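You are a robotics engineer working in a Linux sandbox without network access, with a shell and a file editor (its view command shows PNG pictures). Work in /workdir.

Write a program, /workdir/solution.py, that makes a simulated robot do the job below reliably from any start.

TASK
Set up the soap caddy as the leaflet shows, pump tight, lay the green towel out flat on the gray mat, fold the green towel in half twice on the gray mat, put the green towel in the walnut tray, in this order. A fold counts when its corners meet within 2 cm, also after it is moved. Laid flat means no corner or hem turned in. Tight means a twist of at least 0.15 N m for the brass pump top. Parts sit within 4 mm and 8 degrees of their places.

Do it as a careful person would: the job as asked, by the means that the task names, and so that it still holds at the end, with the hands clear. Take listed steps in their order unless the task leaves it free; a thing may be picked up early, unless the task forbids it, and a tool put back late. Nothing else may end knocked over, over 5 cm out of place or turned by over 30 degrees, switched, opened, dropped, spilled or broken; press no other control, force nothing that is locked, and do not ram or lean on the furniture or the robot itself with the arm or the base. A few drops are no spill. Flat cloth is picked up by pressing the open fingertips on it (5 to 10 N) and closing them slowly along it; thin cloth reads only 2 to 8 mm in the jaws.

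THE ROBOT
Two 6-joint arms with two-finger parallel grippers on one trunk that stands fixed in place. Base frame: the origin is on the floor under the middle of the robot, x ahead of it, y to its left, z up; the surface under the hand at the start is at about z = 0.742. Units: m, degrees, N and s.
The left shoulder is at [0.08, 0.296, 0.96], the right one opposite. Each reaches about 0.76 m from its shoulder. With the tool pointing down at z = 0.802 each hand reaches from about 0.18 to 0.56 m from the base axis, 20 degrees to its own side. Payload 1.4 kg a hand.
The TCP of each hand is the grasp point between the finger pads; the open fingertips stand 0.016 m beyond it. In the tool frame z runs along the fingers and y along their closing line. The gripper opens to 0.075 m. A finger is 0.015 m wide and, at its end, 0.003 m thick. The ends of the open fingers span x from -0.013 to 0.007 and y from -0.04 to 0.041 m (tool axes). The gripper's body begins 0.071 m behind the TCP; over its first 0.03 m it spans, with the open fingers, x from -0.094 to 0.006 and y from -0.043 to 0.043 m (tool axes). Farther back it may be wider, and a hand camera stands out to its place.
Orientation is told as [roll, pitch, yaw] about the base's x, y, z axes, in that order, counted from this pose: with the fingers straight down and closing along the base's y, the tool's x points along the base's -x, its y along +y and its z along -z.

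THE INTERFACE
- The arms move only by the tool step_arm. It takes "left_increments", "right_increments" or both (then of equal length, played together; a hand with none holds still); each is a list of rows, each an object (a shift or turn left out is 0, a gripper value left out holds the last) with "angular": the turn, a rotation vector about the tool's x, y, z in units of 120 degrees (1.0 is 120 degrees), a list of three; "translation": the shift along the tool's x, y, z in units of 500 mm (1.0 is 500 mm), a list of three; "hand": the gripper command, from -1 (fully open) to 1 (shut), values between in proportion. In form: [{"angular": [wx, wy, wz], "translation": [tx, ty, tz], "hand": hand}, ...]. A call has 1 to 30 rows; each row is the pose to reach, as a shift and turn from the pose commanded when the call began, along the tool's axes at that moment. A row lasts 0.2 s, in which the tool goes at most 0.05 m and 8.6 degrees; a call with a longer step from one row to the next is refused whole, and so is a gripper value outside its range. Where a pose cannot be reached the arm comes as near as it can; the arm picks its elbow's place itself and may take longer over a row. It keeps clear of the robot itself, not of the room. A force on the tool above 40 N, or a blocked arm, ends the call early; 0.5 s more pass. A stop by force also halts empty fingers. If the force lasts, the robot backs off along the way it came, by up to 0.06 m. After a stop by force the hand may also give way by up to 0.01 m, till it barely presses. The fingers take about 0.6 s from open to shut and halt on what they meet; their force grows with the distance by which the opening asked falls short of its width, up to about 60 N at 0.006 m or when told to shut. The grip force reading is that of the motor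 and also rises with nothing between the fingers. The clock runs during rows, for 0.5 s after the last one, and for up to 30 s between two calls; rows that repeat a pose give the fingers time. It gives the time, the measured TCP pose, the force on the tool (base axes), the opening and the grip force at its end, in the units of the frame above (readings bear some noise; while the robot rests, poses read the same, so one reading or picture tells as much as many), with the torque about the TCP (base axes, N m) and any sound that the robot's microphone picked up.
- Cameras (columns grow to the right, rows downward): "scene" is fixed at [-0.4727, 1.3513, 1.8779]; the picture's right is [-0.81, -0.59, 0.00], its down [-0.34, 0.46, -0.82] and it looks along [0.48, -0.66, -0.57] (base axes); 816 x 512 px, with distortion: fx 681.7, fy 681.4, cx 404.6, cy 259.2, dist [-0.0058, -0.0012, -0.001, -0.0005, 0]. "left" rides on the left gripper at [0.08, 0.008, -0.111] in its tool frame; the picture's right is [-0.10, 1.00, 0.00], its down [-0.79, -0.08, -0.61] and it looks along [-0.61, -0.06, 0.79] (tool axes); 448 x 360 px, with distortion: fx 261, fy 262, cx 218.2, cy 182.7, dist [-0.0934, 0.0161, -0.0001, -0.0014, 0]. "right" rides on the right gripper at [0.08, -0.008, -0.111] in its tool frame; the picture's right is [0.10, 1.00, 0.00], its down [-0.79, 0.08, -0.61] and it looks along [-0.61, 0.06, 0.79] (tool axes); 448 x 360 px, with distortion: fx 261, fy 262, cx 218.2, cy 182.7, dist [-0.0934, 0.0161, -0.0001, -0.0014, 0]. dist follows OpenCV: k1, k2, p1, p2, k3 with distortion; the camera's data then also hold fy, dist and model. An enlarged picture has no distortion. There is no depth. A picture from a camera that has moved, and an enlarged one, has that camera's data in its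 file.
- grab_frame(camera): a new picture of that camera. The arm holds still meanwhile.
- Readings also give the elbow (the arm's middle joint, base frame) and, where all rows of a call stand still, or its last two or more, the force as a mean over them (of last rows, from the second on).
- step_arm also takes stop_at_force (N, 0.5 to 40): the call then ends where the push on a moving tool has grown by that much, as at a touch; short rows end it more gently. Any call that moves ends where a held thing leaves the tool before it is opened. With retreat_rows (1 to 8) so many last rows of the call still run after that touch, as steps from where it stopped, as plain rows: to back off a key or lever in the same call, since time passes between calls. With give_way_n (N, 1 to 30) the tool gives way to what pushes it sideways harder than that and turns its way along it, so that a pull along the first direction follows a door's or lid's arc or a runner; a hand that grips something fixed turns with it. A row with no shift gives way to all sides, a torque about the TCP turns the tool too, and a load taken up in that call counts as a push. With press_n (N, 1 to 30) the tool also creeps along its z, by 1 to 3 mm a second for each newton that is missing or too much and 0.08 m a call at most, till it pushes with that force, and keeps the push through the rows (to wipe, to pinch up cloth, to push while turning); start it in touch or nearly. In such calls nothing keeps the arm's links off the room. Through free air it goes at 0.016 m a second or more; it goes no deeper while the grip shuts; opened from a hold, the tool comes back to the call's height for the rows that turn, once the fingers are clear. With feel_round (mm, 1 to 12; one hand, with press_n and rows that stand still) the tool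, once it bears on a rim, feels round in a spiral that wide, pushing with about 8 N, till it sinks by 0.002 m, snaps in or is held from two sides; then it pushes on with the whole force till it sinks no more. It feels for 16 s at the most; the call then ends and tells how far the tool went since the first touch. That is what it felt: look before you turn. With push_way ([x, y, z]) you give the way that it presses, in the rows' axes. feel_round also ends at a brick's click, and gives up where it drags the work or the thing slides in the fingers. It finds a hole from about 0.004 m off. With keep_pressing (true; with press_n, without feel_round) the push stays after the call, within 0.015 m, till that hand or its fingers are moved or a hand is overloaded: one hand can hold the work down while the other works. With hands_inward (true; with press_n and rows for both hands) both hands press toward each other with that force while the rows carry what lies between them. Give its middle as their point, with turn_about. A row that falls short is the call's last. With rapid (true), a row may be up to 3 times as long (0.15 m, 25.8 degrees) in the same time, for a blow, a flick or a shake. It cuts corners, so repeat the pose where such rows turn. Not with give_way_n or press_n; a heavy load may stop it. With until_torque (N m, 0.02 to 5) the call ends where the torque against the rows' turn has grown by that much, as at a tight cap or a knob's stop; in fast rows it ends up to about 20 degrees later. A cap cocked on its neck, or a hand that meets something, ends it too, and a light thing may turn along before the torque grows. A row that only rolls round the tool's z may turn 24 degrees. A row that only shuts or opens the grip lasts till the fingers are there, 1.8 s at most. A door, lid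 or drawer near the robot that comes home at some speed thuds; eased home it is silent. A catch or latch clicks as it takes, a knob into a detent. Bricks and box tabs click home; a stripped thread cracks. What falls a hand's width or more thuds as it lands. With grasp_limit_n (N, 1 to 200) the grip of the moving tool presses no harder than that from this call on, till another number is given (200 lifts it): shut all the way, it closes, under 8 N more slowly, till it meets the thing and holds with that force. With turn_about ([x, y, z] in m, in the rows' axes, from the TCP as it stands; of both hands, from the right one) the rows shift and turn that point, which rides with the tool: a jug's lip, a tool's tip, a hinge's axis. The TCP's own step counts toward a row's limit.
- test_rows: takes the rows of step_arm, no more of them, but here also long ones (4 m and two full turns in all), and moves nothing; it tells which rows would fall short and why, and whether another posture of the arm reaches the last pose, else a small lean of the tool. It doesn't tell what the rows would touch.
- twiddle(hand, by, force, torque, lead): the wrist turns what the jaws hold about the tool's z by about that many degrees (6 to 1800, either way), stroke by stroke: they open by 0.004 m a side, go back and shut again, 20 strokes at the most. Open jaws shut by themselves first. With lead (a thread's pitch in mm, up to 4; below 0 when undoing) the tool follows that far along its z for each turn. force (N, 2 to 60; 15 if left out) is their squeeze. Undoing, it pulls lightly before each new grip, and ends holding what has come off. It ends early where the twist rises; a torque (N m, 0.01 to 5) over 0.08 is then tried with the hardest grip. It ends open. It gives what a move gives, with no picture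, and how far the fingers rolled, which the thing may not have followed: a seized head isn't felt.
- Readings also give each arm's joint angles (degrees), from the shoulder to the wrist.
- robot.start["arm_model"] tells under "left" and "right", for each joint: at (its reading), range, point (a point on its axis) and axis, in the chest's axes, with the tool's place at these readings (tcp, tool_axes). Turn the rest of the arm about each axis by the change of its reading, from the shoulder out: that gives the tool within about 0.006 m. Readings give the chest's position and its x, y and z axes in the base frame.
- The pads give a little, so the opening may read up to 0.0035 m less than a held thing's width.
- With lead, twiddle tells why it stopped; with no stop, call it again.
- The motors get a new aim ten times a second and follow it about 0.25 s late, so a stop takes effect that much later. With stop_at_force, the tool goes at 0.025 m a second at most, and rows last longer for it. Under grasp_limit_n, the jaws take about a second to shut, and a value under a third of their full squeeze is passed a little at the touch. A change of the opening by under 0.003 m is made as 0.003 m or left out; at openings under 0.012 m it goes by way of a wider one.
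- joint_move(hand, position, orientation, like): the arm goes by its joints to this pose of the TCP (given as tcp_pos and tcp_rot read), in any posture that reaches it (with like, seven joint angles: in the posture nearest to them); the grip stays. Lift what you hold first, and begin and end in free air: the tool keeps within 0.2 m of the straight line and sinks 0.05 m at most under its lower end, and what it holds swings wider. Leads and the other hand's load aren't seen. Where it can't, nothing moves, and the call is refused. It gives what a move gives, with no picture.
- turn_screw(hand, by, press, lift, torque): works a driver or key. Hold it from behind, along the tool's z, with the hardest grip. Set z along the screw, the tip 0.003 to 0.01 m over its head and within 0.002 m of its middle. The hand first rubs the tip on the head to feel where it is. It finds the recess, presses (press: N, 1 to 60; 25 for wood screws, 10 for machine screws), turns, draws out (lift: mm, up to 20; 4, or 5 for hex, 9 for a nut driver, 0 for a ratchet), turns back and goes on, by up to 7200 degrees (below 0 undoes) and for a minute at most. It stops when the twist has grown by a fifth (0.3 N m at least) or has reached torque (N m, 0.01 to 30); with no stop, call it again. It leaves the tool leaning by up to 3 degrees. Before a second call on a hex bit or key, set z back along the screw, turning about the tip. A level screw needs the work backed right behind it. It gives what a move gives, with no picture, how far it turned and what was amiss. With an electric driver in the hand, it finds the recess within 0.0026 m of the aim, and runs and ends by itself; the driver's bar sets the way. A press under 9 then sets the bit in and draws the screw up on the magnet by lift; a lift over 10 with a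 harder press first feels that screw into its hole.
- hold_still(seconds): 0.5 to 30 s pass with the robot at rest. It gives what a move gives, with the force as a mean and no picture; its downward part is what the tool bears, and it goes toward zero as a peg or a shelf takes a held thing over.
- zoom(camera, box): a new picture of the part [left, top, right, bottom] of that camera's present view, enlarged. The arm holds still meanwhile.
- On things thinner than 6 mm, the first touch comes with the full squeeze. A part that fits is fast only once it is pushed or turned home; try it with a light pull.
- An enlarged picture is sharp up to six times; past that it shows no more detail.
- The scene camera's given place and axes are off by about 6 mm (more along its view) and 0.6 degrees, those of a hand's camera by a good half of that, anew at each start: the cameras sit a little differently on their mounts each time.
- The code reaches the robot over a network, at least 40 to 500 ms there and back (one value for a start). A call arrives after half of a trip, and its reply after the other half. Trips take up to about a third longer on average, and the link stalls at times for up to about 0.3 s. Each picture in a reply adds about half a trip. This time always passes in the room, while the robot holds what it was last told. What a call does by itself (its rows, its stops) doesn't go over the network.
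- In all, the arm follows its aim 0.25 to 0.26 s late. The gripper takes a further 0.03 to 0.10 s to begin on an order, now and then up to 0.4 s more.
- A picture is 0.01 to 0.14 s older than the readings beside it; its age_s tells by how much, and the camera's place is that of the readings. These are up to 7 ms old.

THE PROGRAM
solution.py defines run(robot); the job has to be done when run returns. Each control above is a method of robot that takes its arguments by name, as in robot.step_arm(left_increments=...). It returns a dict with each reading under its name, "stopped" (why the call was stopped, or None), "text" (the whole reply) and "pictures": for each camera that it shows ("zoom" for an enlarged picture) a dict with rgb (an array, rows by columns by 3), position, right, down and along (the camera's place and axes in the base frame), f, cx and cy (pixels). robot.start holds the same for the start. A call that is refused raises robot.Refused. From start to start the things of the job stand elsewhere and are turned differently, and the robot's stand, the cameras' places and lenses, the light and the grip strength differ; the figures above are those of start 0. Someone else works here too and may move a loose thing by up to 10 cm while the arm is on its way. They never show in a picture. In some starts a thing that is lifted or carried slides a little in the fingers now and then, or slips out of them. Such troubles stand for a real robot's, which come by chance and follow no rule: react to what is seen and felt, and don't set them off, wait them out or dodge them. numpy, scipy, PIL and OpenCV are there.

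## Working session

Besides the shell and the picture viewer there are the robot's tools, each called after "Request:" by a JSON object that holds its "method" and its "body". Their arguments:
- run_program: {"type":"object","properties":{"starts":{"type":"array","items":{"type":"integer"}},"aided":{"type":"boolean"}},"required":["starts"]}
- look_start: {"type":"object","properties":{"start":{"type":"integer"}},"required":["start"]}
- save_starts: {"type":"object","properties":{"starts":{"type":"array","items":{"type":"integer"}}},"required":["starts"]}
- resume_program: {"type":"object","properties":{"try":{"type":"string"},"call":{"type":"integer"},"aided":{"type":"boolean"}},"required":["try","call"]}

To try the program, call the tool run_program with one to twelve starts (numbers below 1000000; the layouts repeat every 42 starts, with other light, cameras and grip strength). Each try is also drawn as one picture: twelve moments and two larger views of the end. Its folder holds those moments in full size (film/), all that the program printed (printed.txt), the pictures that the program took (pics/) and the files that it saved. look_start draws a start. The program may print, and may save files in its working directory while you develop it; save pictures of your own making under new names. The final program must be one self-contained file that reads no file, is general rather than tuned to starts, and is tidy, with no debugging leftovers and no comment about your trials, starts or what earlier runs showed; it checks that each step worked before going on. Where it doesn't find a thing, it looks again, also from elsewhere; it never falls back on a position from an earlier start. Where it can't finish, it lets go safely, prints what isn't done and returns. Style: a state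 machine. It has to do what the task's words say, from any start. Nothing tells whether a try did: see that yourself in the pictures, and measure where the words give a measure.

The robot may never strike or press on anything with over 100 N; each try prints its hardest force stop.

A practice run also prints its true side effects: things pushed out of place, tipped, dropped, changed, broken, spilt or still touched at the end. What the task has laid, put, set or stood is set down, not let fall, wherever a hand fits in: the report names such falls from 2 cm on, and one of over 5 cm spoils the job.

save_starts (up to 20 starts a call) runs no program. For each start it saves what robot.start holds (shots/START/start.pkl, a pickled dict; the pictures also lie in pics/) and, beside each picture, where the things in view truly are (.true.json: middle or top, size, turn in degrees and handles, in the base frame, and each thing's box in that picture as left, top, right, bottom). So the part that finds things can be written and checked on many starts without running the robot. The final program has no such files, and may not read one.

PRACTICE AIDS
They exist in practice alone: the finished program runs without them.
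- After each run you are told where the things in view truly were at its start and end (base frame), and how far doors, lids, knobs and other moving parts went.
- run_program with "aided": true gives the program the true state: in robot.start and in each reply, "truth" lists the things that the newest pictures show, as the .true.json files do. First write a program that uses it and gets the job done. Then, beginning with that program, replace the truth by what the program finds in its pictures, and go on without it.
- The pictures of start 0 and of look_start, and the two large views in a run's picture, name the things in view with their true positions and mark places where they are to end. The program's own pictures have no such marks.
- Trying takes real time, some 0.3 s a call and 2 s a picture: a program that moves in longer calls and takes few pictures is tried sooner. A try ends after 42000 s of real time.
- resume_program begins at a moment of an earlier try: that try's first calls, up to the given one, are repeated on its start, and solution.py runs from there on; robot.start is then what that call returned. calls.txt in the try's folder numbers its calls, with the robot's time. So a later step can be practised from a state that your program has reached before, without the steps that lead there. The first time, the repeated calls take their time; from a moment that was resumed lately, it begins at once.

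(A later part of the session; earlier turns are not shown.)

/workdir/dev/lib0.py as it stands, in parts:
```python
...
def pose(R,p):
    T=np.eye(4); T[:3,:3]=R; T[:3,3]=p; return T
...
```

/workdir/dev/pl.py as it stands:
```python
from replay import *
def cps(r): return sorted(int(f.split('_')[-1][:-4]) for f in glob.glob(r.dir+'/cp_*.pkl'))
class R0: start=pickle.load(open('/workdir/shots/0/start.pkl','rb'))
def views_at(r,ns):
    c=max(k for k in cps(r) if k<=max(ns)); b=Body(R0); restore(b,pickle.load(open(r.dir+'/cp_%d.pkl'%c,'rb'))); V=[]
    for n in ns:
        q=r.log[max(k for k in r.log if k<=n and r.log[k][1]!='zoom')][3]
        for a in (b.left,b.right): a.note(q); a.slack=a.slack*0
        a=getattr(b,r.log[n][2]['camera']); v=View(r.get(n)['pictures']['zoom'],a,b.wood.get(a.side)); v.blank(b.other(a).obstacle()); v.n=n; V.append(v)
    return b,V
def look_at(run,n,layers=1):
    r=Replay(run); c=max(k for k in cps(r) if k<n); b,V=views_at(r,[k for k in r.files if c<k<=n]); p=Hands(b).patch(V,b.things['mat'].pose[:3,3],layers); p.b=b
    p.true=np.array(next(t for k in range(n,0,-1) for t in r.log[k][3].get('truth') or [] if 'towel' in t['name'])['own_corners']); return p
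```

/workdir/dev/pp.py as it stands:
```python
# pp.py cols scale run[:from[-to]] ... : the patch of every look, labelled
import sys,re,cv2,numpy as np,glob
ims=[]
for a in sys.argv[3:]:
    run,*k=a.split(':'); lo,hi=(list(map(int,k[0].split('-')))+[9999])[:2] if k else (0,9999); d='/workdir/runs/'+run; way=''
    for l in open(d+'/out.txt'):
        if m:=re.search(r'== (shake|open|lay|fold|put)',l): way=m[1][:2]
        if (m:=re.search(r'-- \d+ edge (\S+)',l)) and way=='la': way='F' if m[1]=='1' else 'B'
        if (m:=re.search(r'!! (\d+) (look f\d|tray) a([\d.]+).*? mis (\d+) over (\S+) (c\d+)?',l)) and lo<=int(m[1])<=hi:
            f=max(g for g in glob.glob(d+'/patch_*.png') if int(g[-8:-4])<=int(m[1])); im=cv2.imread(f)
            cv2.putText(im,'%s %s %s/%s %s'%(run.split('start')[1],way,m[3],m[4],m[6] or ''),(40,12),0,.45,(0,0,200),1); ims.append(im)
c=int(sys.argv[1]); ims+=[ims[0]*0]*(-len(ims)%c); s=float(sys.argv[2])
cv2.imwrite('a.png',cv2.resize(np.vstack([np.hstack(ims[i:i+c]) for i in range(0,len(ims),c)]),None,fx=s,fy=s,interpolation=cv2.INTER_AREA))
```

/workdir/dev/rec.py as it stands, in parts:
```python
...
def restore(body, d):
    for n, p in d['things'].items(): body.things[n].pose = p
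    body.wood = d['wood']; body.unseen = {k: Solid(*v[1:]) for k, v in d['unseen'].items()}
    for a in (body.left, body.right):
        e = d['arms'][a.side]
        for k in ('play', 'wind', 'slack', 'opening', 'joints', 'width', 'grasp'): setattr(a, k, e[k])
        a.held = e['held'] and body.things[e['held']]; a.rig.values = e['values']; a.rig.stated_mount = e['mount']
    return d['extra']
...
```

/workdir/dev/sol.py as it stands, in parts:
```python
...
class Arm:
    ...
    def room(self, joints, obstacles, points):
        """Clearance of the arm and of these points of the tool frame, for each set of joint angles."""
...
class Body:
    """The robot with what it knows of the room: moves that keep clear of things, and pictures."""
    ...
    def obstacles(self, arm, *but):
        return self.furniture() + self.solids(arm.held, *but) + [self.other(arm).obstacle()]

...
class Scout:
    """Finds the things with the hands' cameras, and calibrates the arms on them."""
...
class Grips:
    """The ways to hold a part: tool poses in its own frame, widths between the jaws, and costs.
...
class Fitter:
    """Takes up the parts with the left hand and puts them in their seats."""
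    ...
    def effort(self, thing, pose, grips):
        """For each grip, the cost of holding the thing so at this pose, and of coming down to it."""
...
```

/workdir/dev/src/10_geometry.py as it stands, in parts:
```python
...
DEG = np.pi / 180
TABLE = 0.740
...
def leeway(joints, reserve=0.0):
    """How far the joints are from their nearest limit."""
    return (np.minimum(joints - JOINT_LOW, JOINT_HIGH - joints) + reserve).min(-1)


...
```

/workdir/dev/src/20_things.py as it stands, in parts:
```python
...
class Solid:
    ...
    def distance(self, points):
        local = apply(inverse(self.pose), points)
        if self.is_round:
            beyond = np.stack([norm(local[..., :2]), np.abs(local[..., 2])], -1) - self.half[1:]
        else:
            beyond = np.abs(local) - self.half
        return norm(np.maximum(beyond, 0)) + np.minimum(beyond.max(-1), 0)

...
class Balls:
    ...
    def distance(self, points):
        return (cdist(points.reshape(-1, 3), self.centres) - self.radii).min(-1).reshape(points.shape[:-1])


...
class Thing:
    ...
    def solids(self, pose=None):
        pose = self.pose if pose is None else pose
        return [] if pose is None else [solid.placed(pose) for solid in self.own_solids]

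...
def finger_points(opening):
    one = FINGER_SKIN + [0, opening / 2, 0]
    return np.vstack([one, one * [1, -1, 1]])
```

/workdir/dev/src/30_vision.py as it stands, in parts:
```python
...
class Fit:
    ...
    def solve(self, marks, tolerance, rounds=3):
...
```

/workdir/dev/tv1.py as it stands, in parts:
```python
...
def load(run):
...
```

View /workdir/dev/a.png

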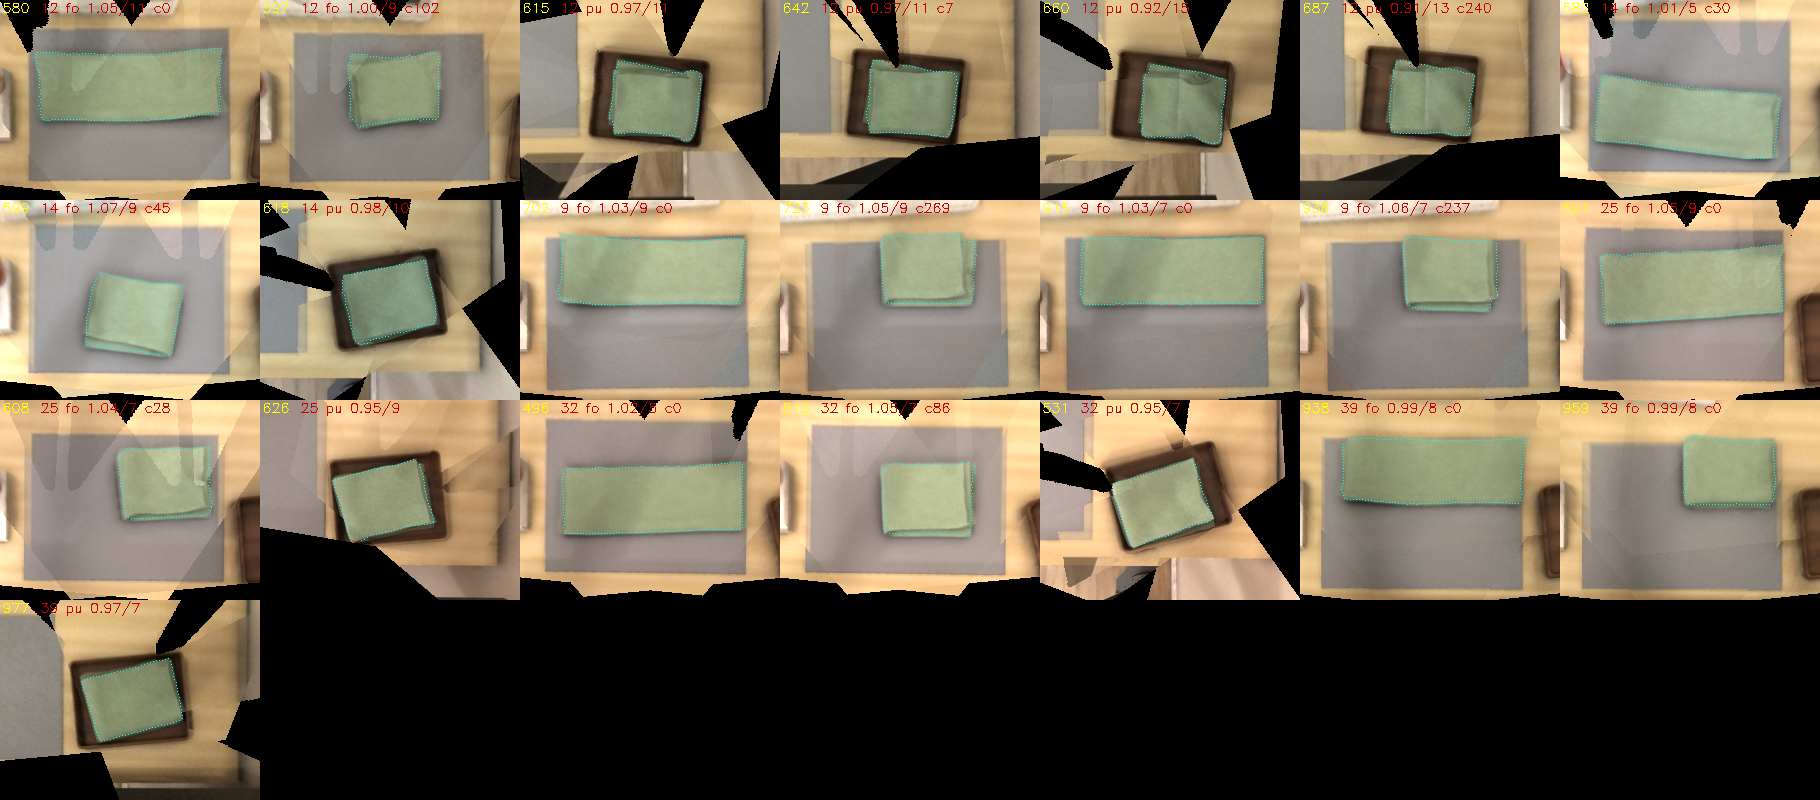

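```bash
cd /workdir/dev; export OMP_NUM_THREADS=1
sed -n 136,149p ../runs/053_start21/out.txt | cut -c1-600; cat > /tmp/a.py <<'E'
from pl import *
def at(run,n):
    b=Body(R0); restore(b,pickle.load(open('/workdir/runs/%s/cp_%d.pkl'%(run,n),'rb'))); return b
b=at('053_start21',1012); print(b.left.pose()[:3,3]*1e3,b.unseen.keys(),{n:None if t.pose is None else (t.pose[:3,3]*1e3) for n,t in b.things.items()})
tg=np.append(b.left.pose()[:2,3],TABLE); print([(s.pose[:3,3]*1e3,round(float(s.distance(tg)),3)) for s in b.solids() if s.distance(tg)<.05])
b=at('053_start2',263); t=b.things['bottle']; print(t.pose*100); f=Fitter(b,Scout(b)); g=Grips(t); e=f.effort(t,t.pose,g); print(np.isfinite(e).sum())
tools=t.pose@g.poses; ok=(tools[:,2,2]<-.15)&(abs(tools[:,2,1])<.4); J=b.left.solve(tools[ok]); print(ok.sum(),np.sort(leeway(J)/DEG)[::-1][:60:4]); r=b.left.room(J,b.obstacles(b.left,t),finger_points(.058)); print(np.sort(r[leeway(J)>2*DEG])[::-1][:10]*1e3)
E
cp /tmp/a.py a_.py; python a_.py; sed -n 230,475p src/30_vision.py
```

```text
== seat the soap call 940 t=1245 cpu=78
confirm soap 0.66 0.65 [ 2.2  0.9 12.2] [-1.9  0.3  0.1 -3.7]
plan soap 2.2 1.0 True
confirm soap 0.71 [-0.9 -0.3  0.1  2.6]
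confirm soap 0.7 [-0.3 -1.1  0.1 -3.5]
 grip 0.0393 H 0.44 [-0.3 -1.1 -4.4] B 0.57 4 H 0.46 [ 0.2 -0.   4.3] B 0.55 4 H 0.48 [ 0.1 -0.2  2.6] down [ 0.7 -0.4  5.2]
 B 0.57 5 H 0.48 [ 0.1 -0.3  5.5] down [-0.8  0.7  5.4]
 B 0.54 4 H 0.48 [ 0.1 -0.1  2.8] down [-1.3  0.6  5.2]
 B 0.55 4 H 0.47 [-0.  -0.1 -0.4] down [-1.4  2.2  5.6]
   [1010] stopped in row 1 (left hand): the held thing left the tool; the commanded pose is now the measured one
Setback in "seat the soap": the soap slipped out of the jaws
== set down call 1010 t=1333 cpu=81
== let go call 1010 t=1333 cpu=81
== seat the soap call 1012 t=1337 cpu=81
[469.6 313.2 884.9] dict_keys(['right', 'table']) {'mat': array([508. ,   5.3, 740. ]), 'caddy': array([502.3, 311. , 740. ]), 'bottle': array([536.1, 345.2, 748. ]), 'candle': array([533.7, 273.2, 754. ]), 'dish': array([470. , 312.6, 756. ]), 'soap': None, 'stand': array([551. , 434.4, 740. ]), 'pump': array([536.2, 343. , 825.8]), 'tray': None, 'leaflet': array([708.9, 123.6, 740. ])}
[(array([502.3, 311. , 751. ]), -0.0), (array([536.1, 345.2, 786. ]), 0.043), (array([470. , 312.6, 765. ]), 0.016)]
[[-45.2   2.3  89.2  45.6]
 [  0.7 100.   -2.2  39.5]
 [-89.2  -0.4 -45.2  79.5]
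 [  0.    0.    0.  100. ]]
16
80 [ 56.3  47.7  39.8  29.9   0.5 -17.7 -19.7 -28.3 -36.6 -44.7 -45.4 -45.8 -46.4 -47.9 -48.9]
[24.8 24.7 24.2 24.1 23.4 22.8 22.4 22.  19.4 19.4]

def best_pose(views, thing, poses, solids, span, step, plane=np.eye(3)[:2]):
    """The best of these poses, each tried at offsets up to span in a plane, and its evidence."""
    ticks = np.arange(-round(span / step), round(span / step) + 1) * step
    offsets = np.stack(grid(ticks, ticks), -1) @ plane
    scores = np.array([evidence(views, thing, pose, solids, offsets) for pose in poses])
    which, where = np.unravel_index(scores.argmax(), scores.shape)
    return shift(offsets[where]) @ poses[which], scores.max()


def ranked(tries):
    return sorted(tries, key=lambda pair: -pair[1])


class Chart:
    """A grid on a level plane, onto which pictures are laid."""

    def __init__(self, low, high, height, cell):
        self.low, self.height, self.cell = np.array(low, float), height, cell
        x, y = np.meshgrid(np.arange(low[0], high[0], cell), np.arange(low[1], high[1], cell))
        self.points = np.stack([x, y, np.full(x.shape, height)], -1)

    def place(self, cells):
        cells = np.asarray(cells, float)
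        return np.concatenate([self.low + cells * self.cell, np.full(cells.shape[:-1] + (1,), self.height)], -1)

    def cells(self, places):
        return (places[..., :2] - self.low) / self.cell

    def votes(self, views, colour, solids=()):
        """For each cell, how many pictures show the colour there, and how many show the cell at all."""
        total, count = np.zeros((2,) + self.points.shape[:2], np.float32)
        for view in views:
            seen = view.shows(self.points, solids)
            total += sample(view.likeness(colour), view.project(self.points)) * seen
            count += seen
        return total, count

    def patches(self, views, colour, width, number, solids=()):
        """The likeliest middles of a patch of this colour and width."""
        total, count = self.votes(views, colour, solids)
        share = total / (count + 0.5)
        score = blur(share, 0.3 * width / self.cell) - 0.7 * blur(share, 0.8 * width / self.cell)
        found = []
        for _ in range(number):
            _, top, _, cell = cv2.minMaxLoc(score)
            if top > 0.03:
                found.append(self.place(cell))
            cv2.circle(score, cell, int(0.8 * width / self.cell), -1.0, -1)
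        return found


# ---------------------------------------------------------------- fitting

def firmness(spread, axes=np.eye(3)):
    """Inverse covariance of a pose from its spread along and about these axes."""
    frame = np.kron(np.eye(2), axes)
    return frame @ np.diag(1 / np.square(spread)) @ frame.T


UNSURE = firmness([0.1, 0.1, 0.0001, 0.001, 0.001, 0.5])
ON_TABLE = firmness([0.02, 0.02, 0.0001, 0.001, 0.001, 0.3])
ROLLING = firmness([0.01, 0.01, 0.0005, 0.05, 0.05, 0.1])
ANY_WAY = firmness([0.01, 0.01, 0.01, 0.2, 0.2, 0.1])
FINGER_APEX = np.array([0.0055, 0.0018, 0.0155])


def usual_freedom(thing):
    """How firmly a thing at rest keeps its pose in a fit."""
    if thing.name == 'candle' and abs(thing.pose[2, 2]) > 0.9:
        return firmness([0.02, 0.02, 0.0001, 0.001, 0.001, 0.001])
    return ROLLING if thing.name == 'pump' else ON_TABLE


def fingertip_marks(views):
    """Where one hand's open fingertips show in whole views, as (tool point, pixel) pairs."""
    first = views[0]
    steady = np.percentile([view.rgb.mean(-1) for view in views], 75, axis=0).astype(np.float32)
    marks = []
    for way in (-1, 1):
        tip = (FINGER_APEX + [0, first.opening / 2, 0]) * [1, way, 1]
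        window = first.project(apply(first.tool, tip)) + np.stack(np.meshgrid(*[np.arange(-16, 16, 0.125)] * 2), -1)
        patch = sample(steady, window)
        dark = patch < (np.median(patch[:40]) + np.percentile(patch[-40:], 12)) / 2
        _, labels, stats, _ = cv2.connectedComponentsWithStats(dark.astype(np.uint8))
        if len(stats) > 1:
            finger = labels == 1 + stats[1:, cv2.CC_STAT_AREA].argmax()
            row = finger.any(1).argmax()
            if row > 8:
                marks.append((tip, window[row, int(np.nonzero(finger[row:row + 16])[1].mean())]))
    return marks


class Fit:
    """Least squares that brings the things' edges onto those in the pictures.

    It varies the poses of the loose things (a dict of their firmness), each picture's own small
    joint errors unless the cameras count as known, and the calibration of the given rigs.
    """

    def __init__(self, views, loose, fixed, scenery, rigs=(), known_cameras=False):
        self.views, self.loose, self.scenery = views, loose, scenery
        self.things = list(loose) + list(fixed)
        self.rigs, self.slack_views = list(rigs), [] if known_cameras else views
        self.first_pose = {thing: thing.pose for thing in loose}
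        self.columns, self.size = {}, 0
        for owner in [*self.rigs, *self.slack_views, *loose]:
            count = len(Rig.SPREAD) if owner in self.rigs else 6
            self.columns[owner] = np.arange(self.size, self.size + count)
            self.size += count
        self.tips = []
        for rig in self.rigs:
            whole = [view for view in views if view.rig is rig and view.focal < 300]
            self.tips += [(whole[0], *mark) for mark in fingertip_marks(whole)]

    def run(self, reaches=(5, 3, 2)):
        for reach in reaches:
            marks = [(view, thing, *view.edge_marks(thing, reach, others(self.scenery, thing))[:3])
                     for view in self.views for thing in self.things]
            self.solve([mark for mark in marks if len(mark[2]) > 5], max(0.6, reach / 4))

    def solve(self, marks, tolerance, rounds=3):
        for _ in range(rounds):
            self.matrix, self.slope = np.zeros((self.size, self.size)), np.zeros(self.size)
            self.add_priors()
            for view, thing, points, pixels, outwards in marks:
                self.add_marks(view, thing, apply(thing.pose, points), pixels, outwards, tolerance)
            for view, tip, pixel in self.tips:
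                self.add_marks(view, None, apply(view.tool, [tip, tip]), np.array([pixel, pixel]), np.eye(2), 20)
            self.take_step(-np.linalg.solve(self.matrix, self.slope))

    def add(self, columns, matrix, slope):
        self.matrix[np.ix_(columns, columns)] += matrix
        self.slope[columns] += slope

    def add_priors(self):
        for rig in self.rigs:
            self.add(self.columns[rig], rig.firmness(), rig.firmness() @ rig.values)
        for view in self.slack_views:
            self.add(self.columns[view], np.diag(View.SLACK ** -2), view.slack / View.SLACK ** 2)
        for thing, firm in self.loose.items():
            self.add(self.columns[thing], firm, firm @ np.concatenate(between(self.first_pose[thing], thing.pose)))

    def add_marks(self, view, thing, places, pixels, outwards, tolerance):
        """Adds edge marks of a thing or, without one, marks of the hand's own fingers."""
        local = view.local(places)
        miss = ((view.project(places) - pixels) * outwards).sum(-1)
        pull = np.hstack([outwards, -(outwards * local[:, :2]).sum(-1, keepdims=True) / local[:, 2:]])
        pull *= view.focal / local[:, 2:]
        world_pull = pull @ view.camera[:3, :3].T
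        by_joint = -np.einsum('njk,nk->nj', np.cross(view.axes, places[:, None] - view.pivots), world_pull)
        by_joint *= thing is not None
        by_length = -world_pull @ view.stretch * (thing is not None)
        by_rig = np.hstack([by_joint @ view.basis, -pull, -np.cross(local, pull), by_length])
        blocks = {view: by_joint, view.rig: by_rig}
        if thing in self.loose:
            blocks[thing] = np.hstack([world_pull, np.cross(places - thing.pose[:3, 3], world_pull)])
        owners = [owner for owner in blocks if owner in self.columns]
        if owners:
            jacobian = np.hstack([blocks[owner] for owner in owners])
            weight = (1 if thing else 6) / (1 + (miss / tolerance) ** 2)
            self.add(np.concatenate([self.columns[owner] for owner in owners]),
                     jacobian.T * weight @ jacobian, jacobian.T * weight @ miss)

    def take_step(self, step):
        for rig in self.rigs:
            rig.values = rig.values + step[self.columns[rig]]
        for view in self.slack_views:
            view.slack = view.slack + step[self.columns[view]]
            view.update()
        for thing in self.loose:
            thing.pose = nudged(thing.pose, *step[self.columns[thing]].reshape(2, 3))


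def scan(views, thing, middles, yaws, solids):
    """The best pose of a large thing that stands within 0.08 of any of the middles, and its evidence."""
    rough = [view.coarse() for view in views]
    poses = raised(turn('z', yaws), TABLE)
    tries = [best_pose(rough, thing, shift(middle * [1, 1, 0]) @ poses, solids, 0.08, 0.01) for middle in middles]
    finer = turn('z', np.arange(-2, 3) * 2 * DEG)
    tries = [best_pose(views, thing, pose @ finer, solids, 0.009, 0.003) for pose, _ in ranked(tries)[:3]]
    return ranked(tries + [(None, 0.0)])[0]


def calibrate(rig, views, anchors, loose):
    """First calibration of an arm, from the things that show in its still unsure pictures.

    The anchors are sought in each picture by itself; those among them that are loose may move too.
    """
    marks = []
    for view, thing in itertools.product(views, anchors):
        yaws = bearing(thing.pose[:3, 0]) + np.arange(-12, 13, 6) * DEG
        pose, score = scan([view], thing, [thing.centre()], yaws, ROBOT_BODY)
        if score > 0.35:
            places, outwards, _ = view.outline(thing, pose, 20)
            seen = view.shows(places)
            marks.append((view, thing, apply(inverse(pose), places[seen]), view.project(places[seen]), outwards[seen]))
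    if len(marks) < 4:
        raise Setback(f'the {rig.side} camera found too little to calibrate on')
    fit = Fit(views, {thing: UNSURE for thing in loose}, [t for t in anchors if t not in loose], anchors, [rig])
    for tolerance in (20, 5, 2):
        fit.solve(marks, tolerance)
    for view in views:
        view.free = view.beside_gripper()
    fit.run((6, 4, 2))


def attitudes(thing, tumbled):
    """The ways in which a thing may rest, each with the turns about the upright that tell it apart."""
    flat, quarter = np.eye(4), np.pi / 2
    if thing.name == 'pump':
        return [(turn('y', 101 * DEG) @ turn('z', roll * DEG), np.arange(0, 360, 12)) for roll in (79, 281)]
    half_turn = np.arange(0, 180, 9)
    usual = {'bottle': half_turn[:10], 'stand': half_turn[:10], 'candle': [0],
             'caddy': np.arange(0, 360, 6)}.get(thing.name, half_turn)
    fallen = {'bottle': [turn('y', quarter)], 'candle': [turn('y', quarter)],
              'soap': [turn('y', quarter)], 'dish': [turn('y', quarter), turn('y', np.pi)]}
    return [(flat, usual)] + [(attitude, half_turn) for attitude in fallen.get(thing.name, []) if tumbled]


def seek(views, thing, scenery, area, floor=TABLE, tumbled=False):
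    """Looks for a thing that rests on a floor between two corners; gives its pose and the evidence."""
    solids = others(scenery, thing)
    size = np.ptp(thing.points, axis=0)
    heights = {'pump': [0.015], 'bottle': [0.07] + [0.04] * tumbled}.get(thing.name, [0.9 * size[2]])
    width = 0.03 if thing.name == 'pump' else size[:2].mean()
    spots = [spot for height in heights
             for spot in Chart(*area, floor + height, 0.004).patches(views, thing.colour, width, 3, solids)]
    best, model = (None, 0.0), copy.copy(thing)
    for spot in spots:
        near = sorted((v for v in views if v.shows(spot[None], solids)[0]), key=lambda v: norm(v.eye - spot) / v.focal)
        for attitude, yaws in attitudes(thing, tumbled) if near else ():
            rest = thing.resting(attitude, floor)
            if thing.name == 'pump':
                rest = shift(-apply(rest, UP * 0.015) * [1, 1, 0]) @ rest
            poses = shift(spot * [1, 1, 0]) @ turn('z', np.array(yaws) * DEG) @ rest
            model.pose, score = best_pose(near[:4], thing, poses, solids, max(0.015, width / 6), 0.003)
            if score > max(0.15, 0.7 * best[1]):
                fit = Fit(near, {model: ON_TABLE}, (), [t for t in scenery if t is not thing], known_cameras=True)
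                fit.run((8, 4, 2) if width > 0.1 else (4, 2))
                best = ranked([best, (model.pose, evidence(near, thing, model.pose, solids)[0])])[0]
        if best[1] > 0.6:
            break
    return best
```

```bash
cd /workdir; wc -l dev/src/*.py; ls dev
```

```text
   230 dev/src/10_geometry.py
   246 dev/src/20_things.py
   475 dev/src/30_vision.py
   306 dev/src/40_motion.py
   202 dev/src/50_scout.py
   355 dev/src/60_parts.py
   292 dev/src/70_cloth.py
   259 dev/src/80_towel.py
   162 dev/src/90_job.py
  2527 total
a.png
a_.py
b.png
build.py
cal1.py
cal2.py
cal3.py
cal_006_start0.pkl
col.py
cr.py
dry.py
e1.py
ed.py
f0.py
f0b.py
f0c.py
f1.py
f1b.py
f1c.py
f2.py
fits.py
flat.py
fric.py
g10.png
g11.png
g12.png
g13.png
g30.png
g31.png
g32.png
g33.png
geo.py
held.py
lg.py
lib0.py
mk.sh
mont.py
o1.py
o2.py
o3.py
o4.py
o5.py
o6.py
o7.py
o8.py
pl.py
pp.py
pv.py
rec.py
rect.py
replay.py
rj.py
rv.py
sheet.py
sheet0.png
sheet12.png
sheet18.png
sheet6.png
sol.py
sol_024.py
src
src_052
stops.py
t_a.py
t_b.py
t_c.py
t_job.py
t_parts.py
t_sweep.py
t_towel.py
table.py
tc.py
tq.py
tr.py
tt.py
tv1.py
tv2.py
tv3.py
v.sh
x.py
x2.py
zq.py
zs.py
```

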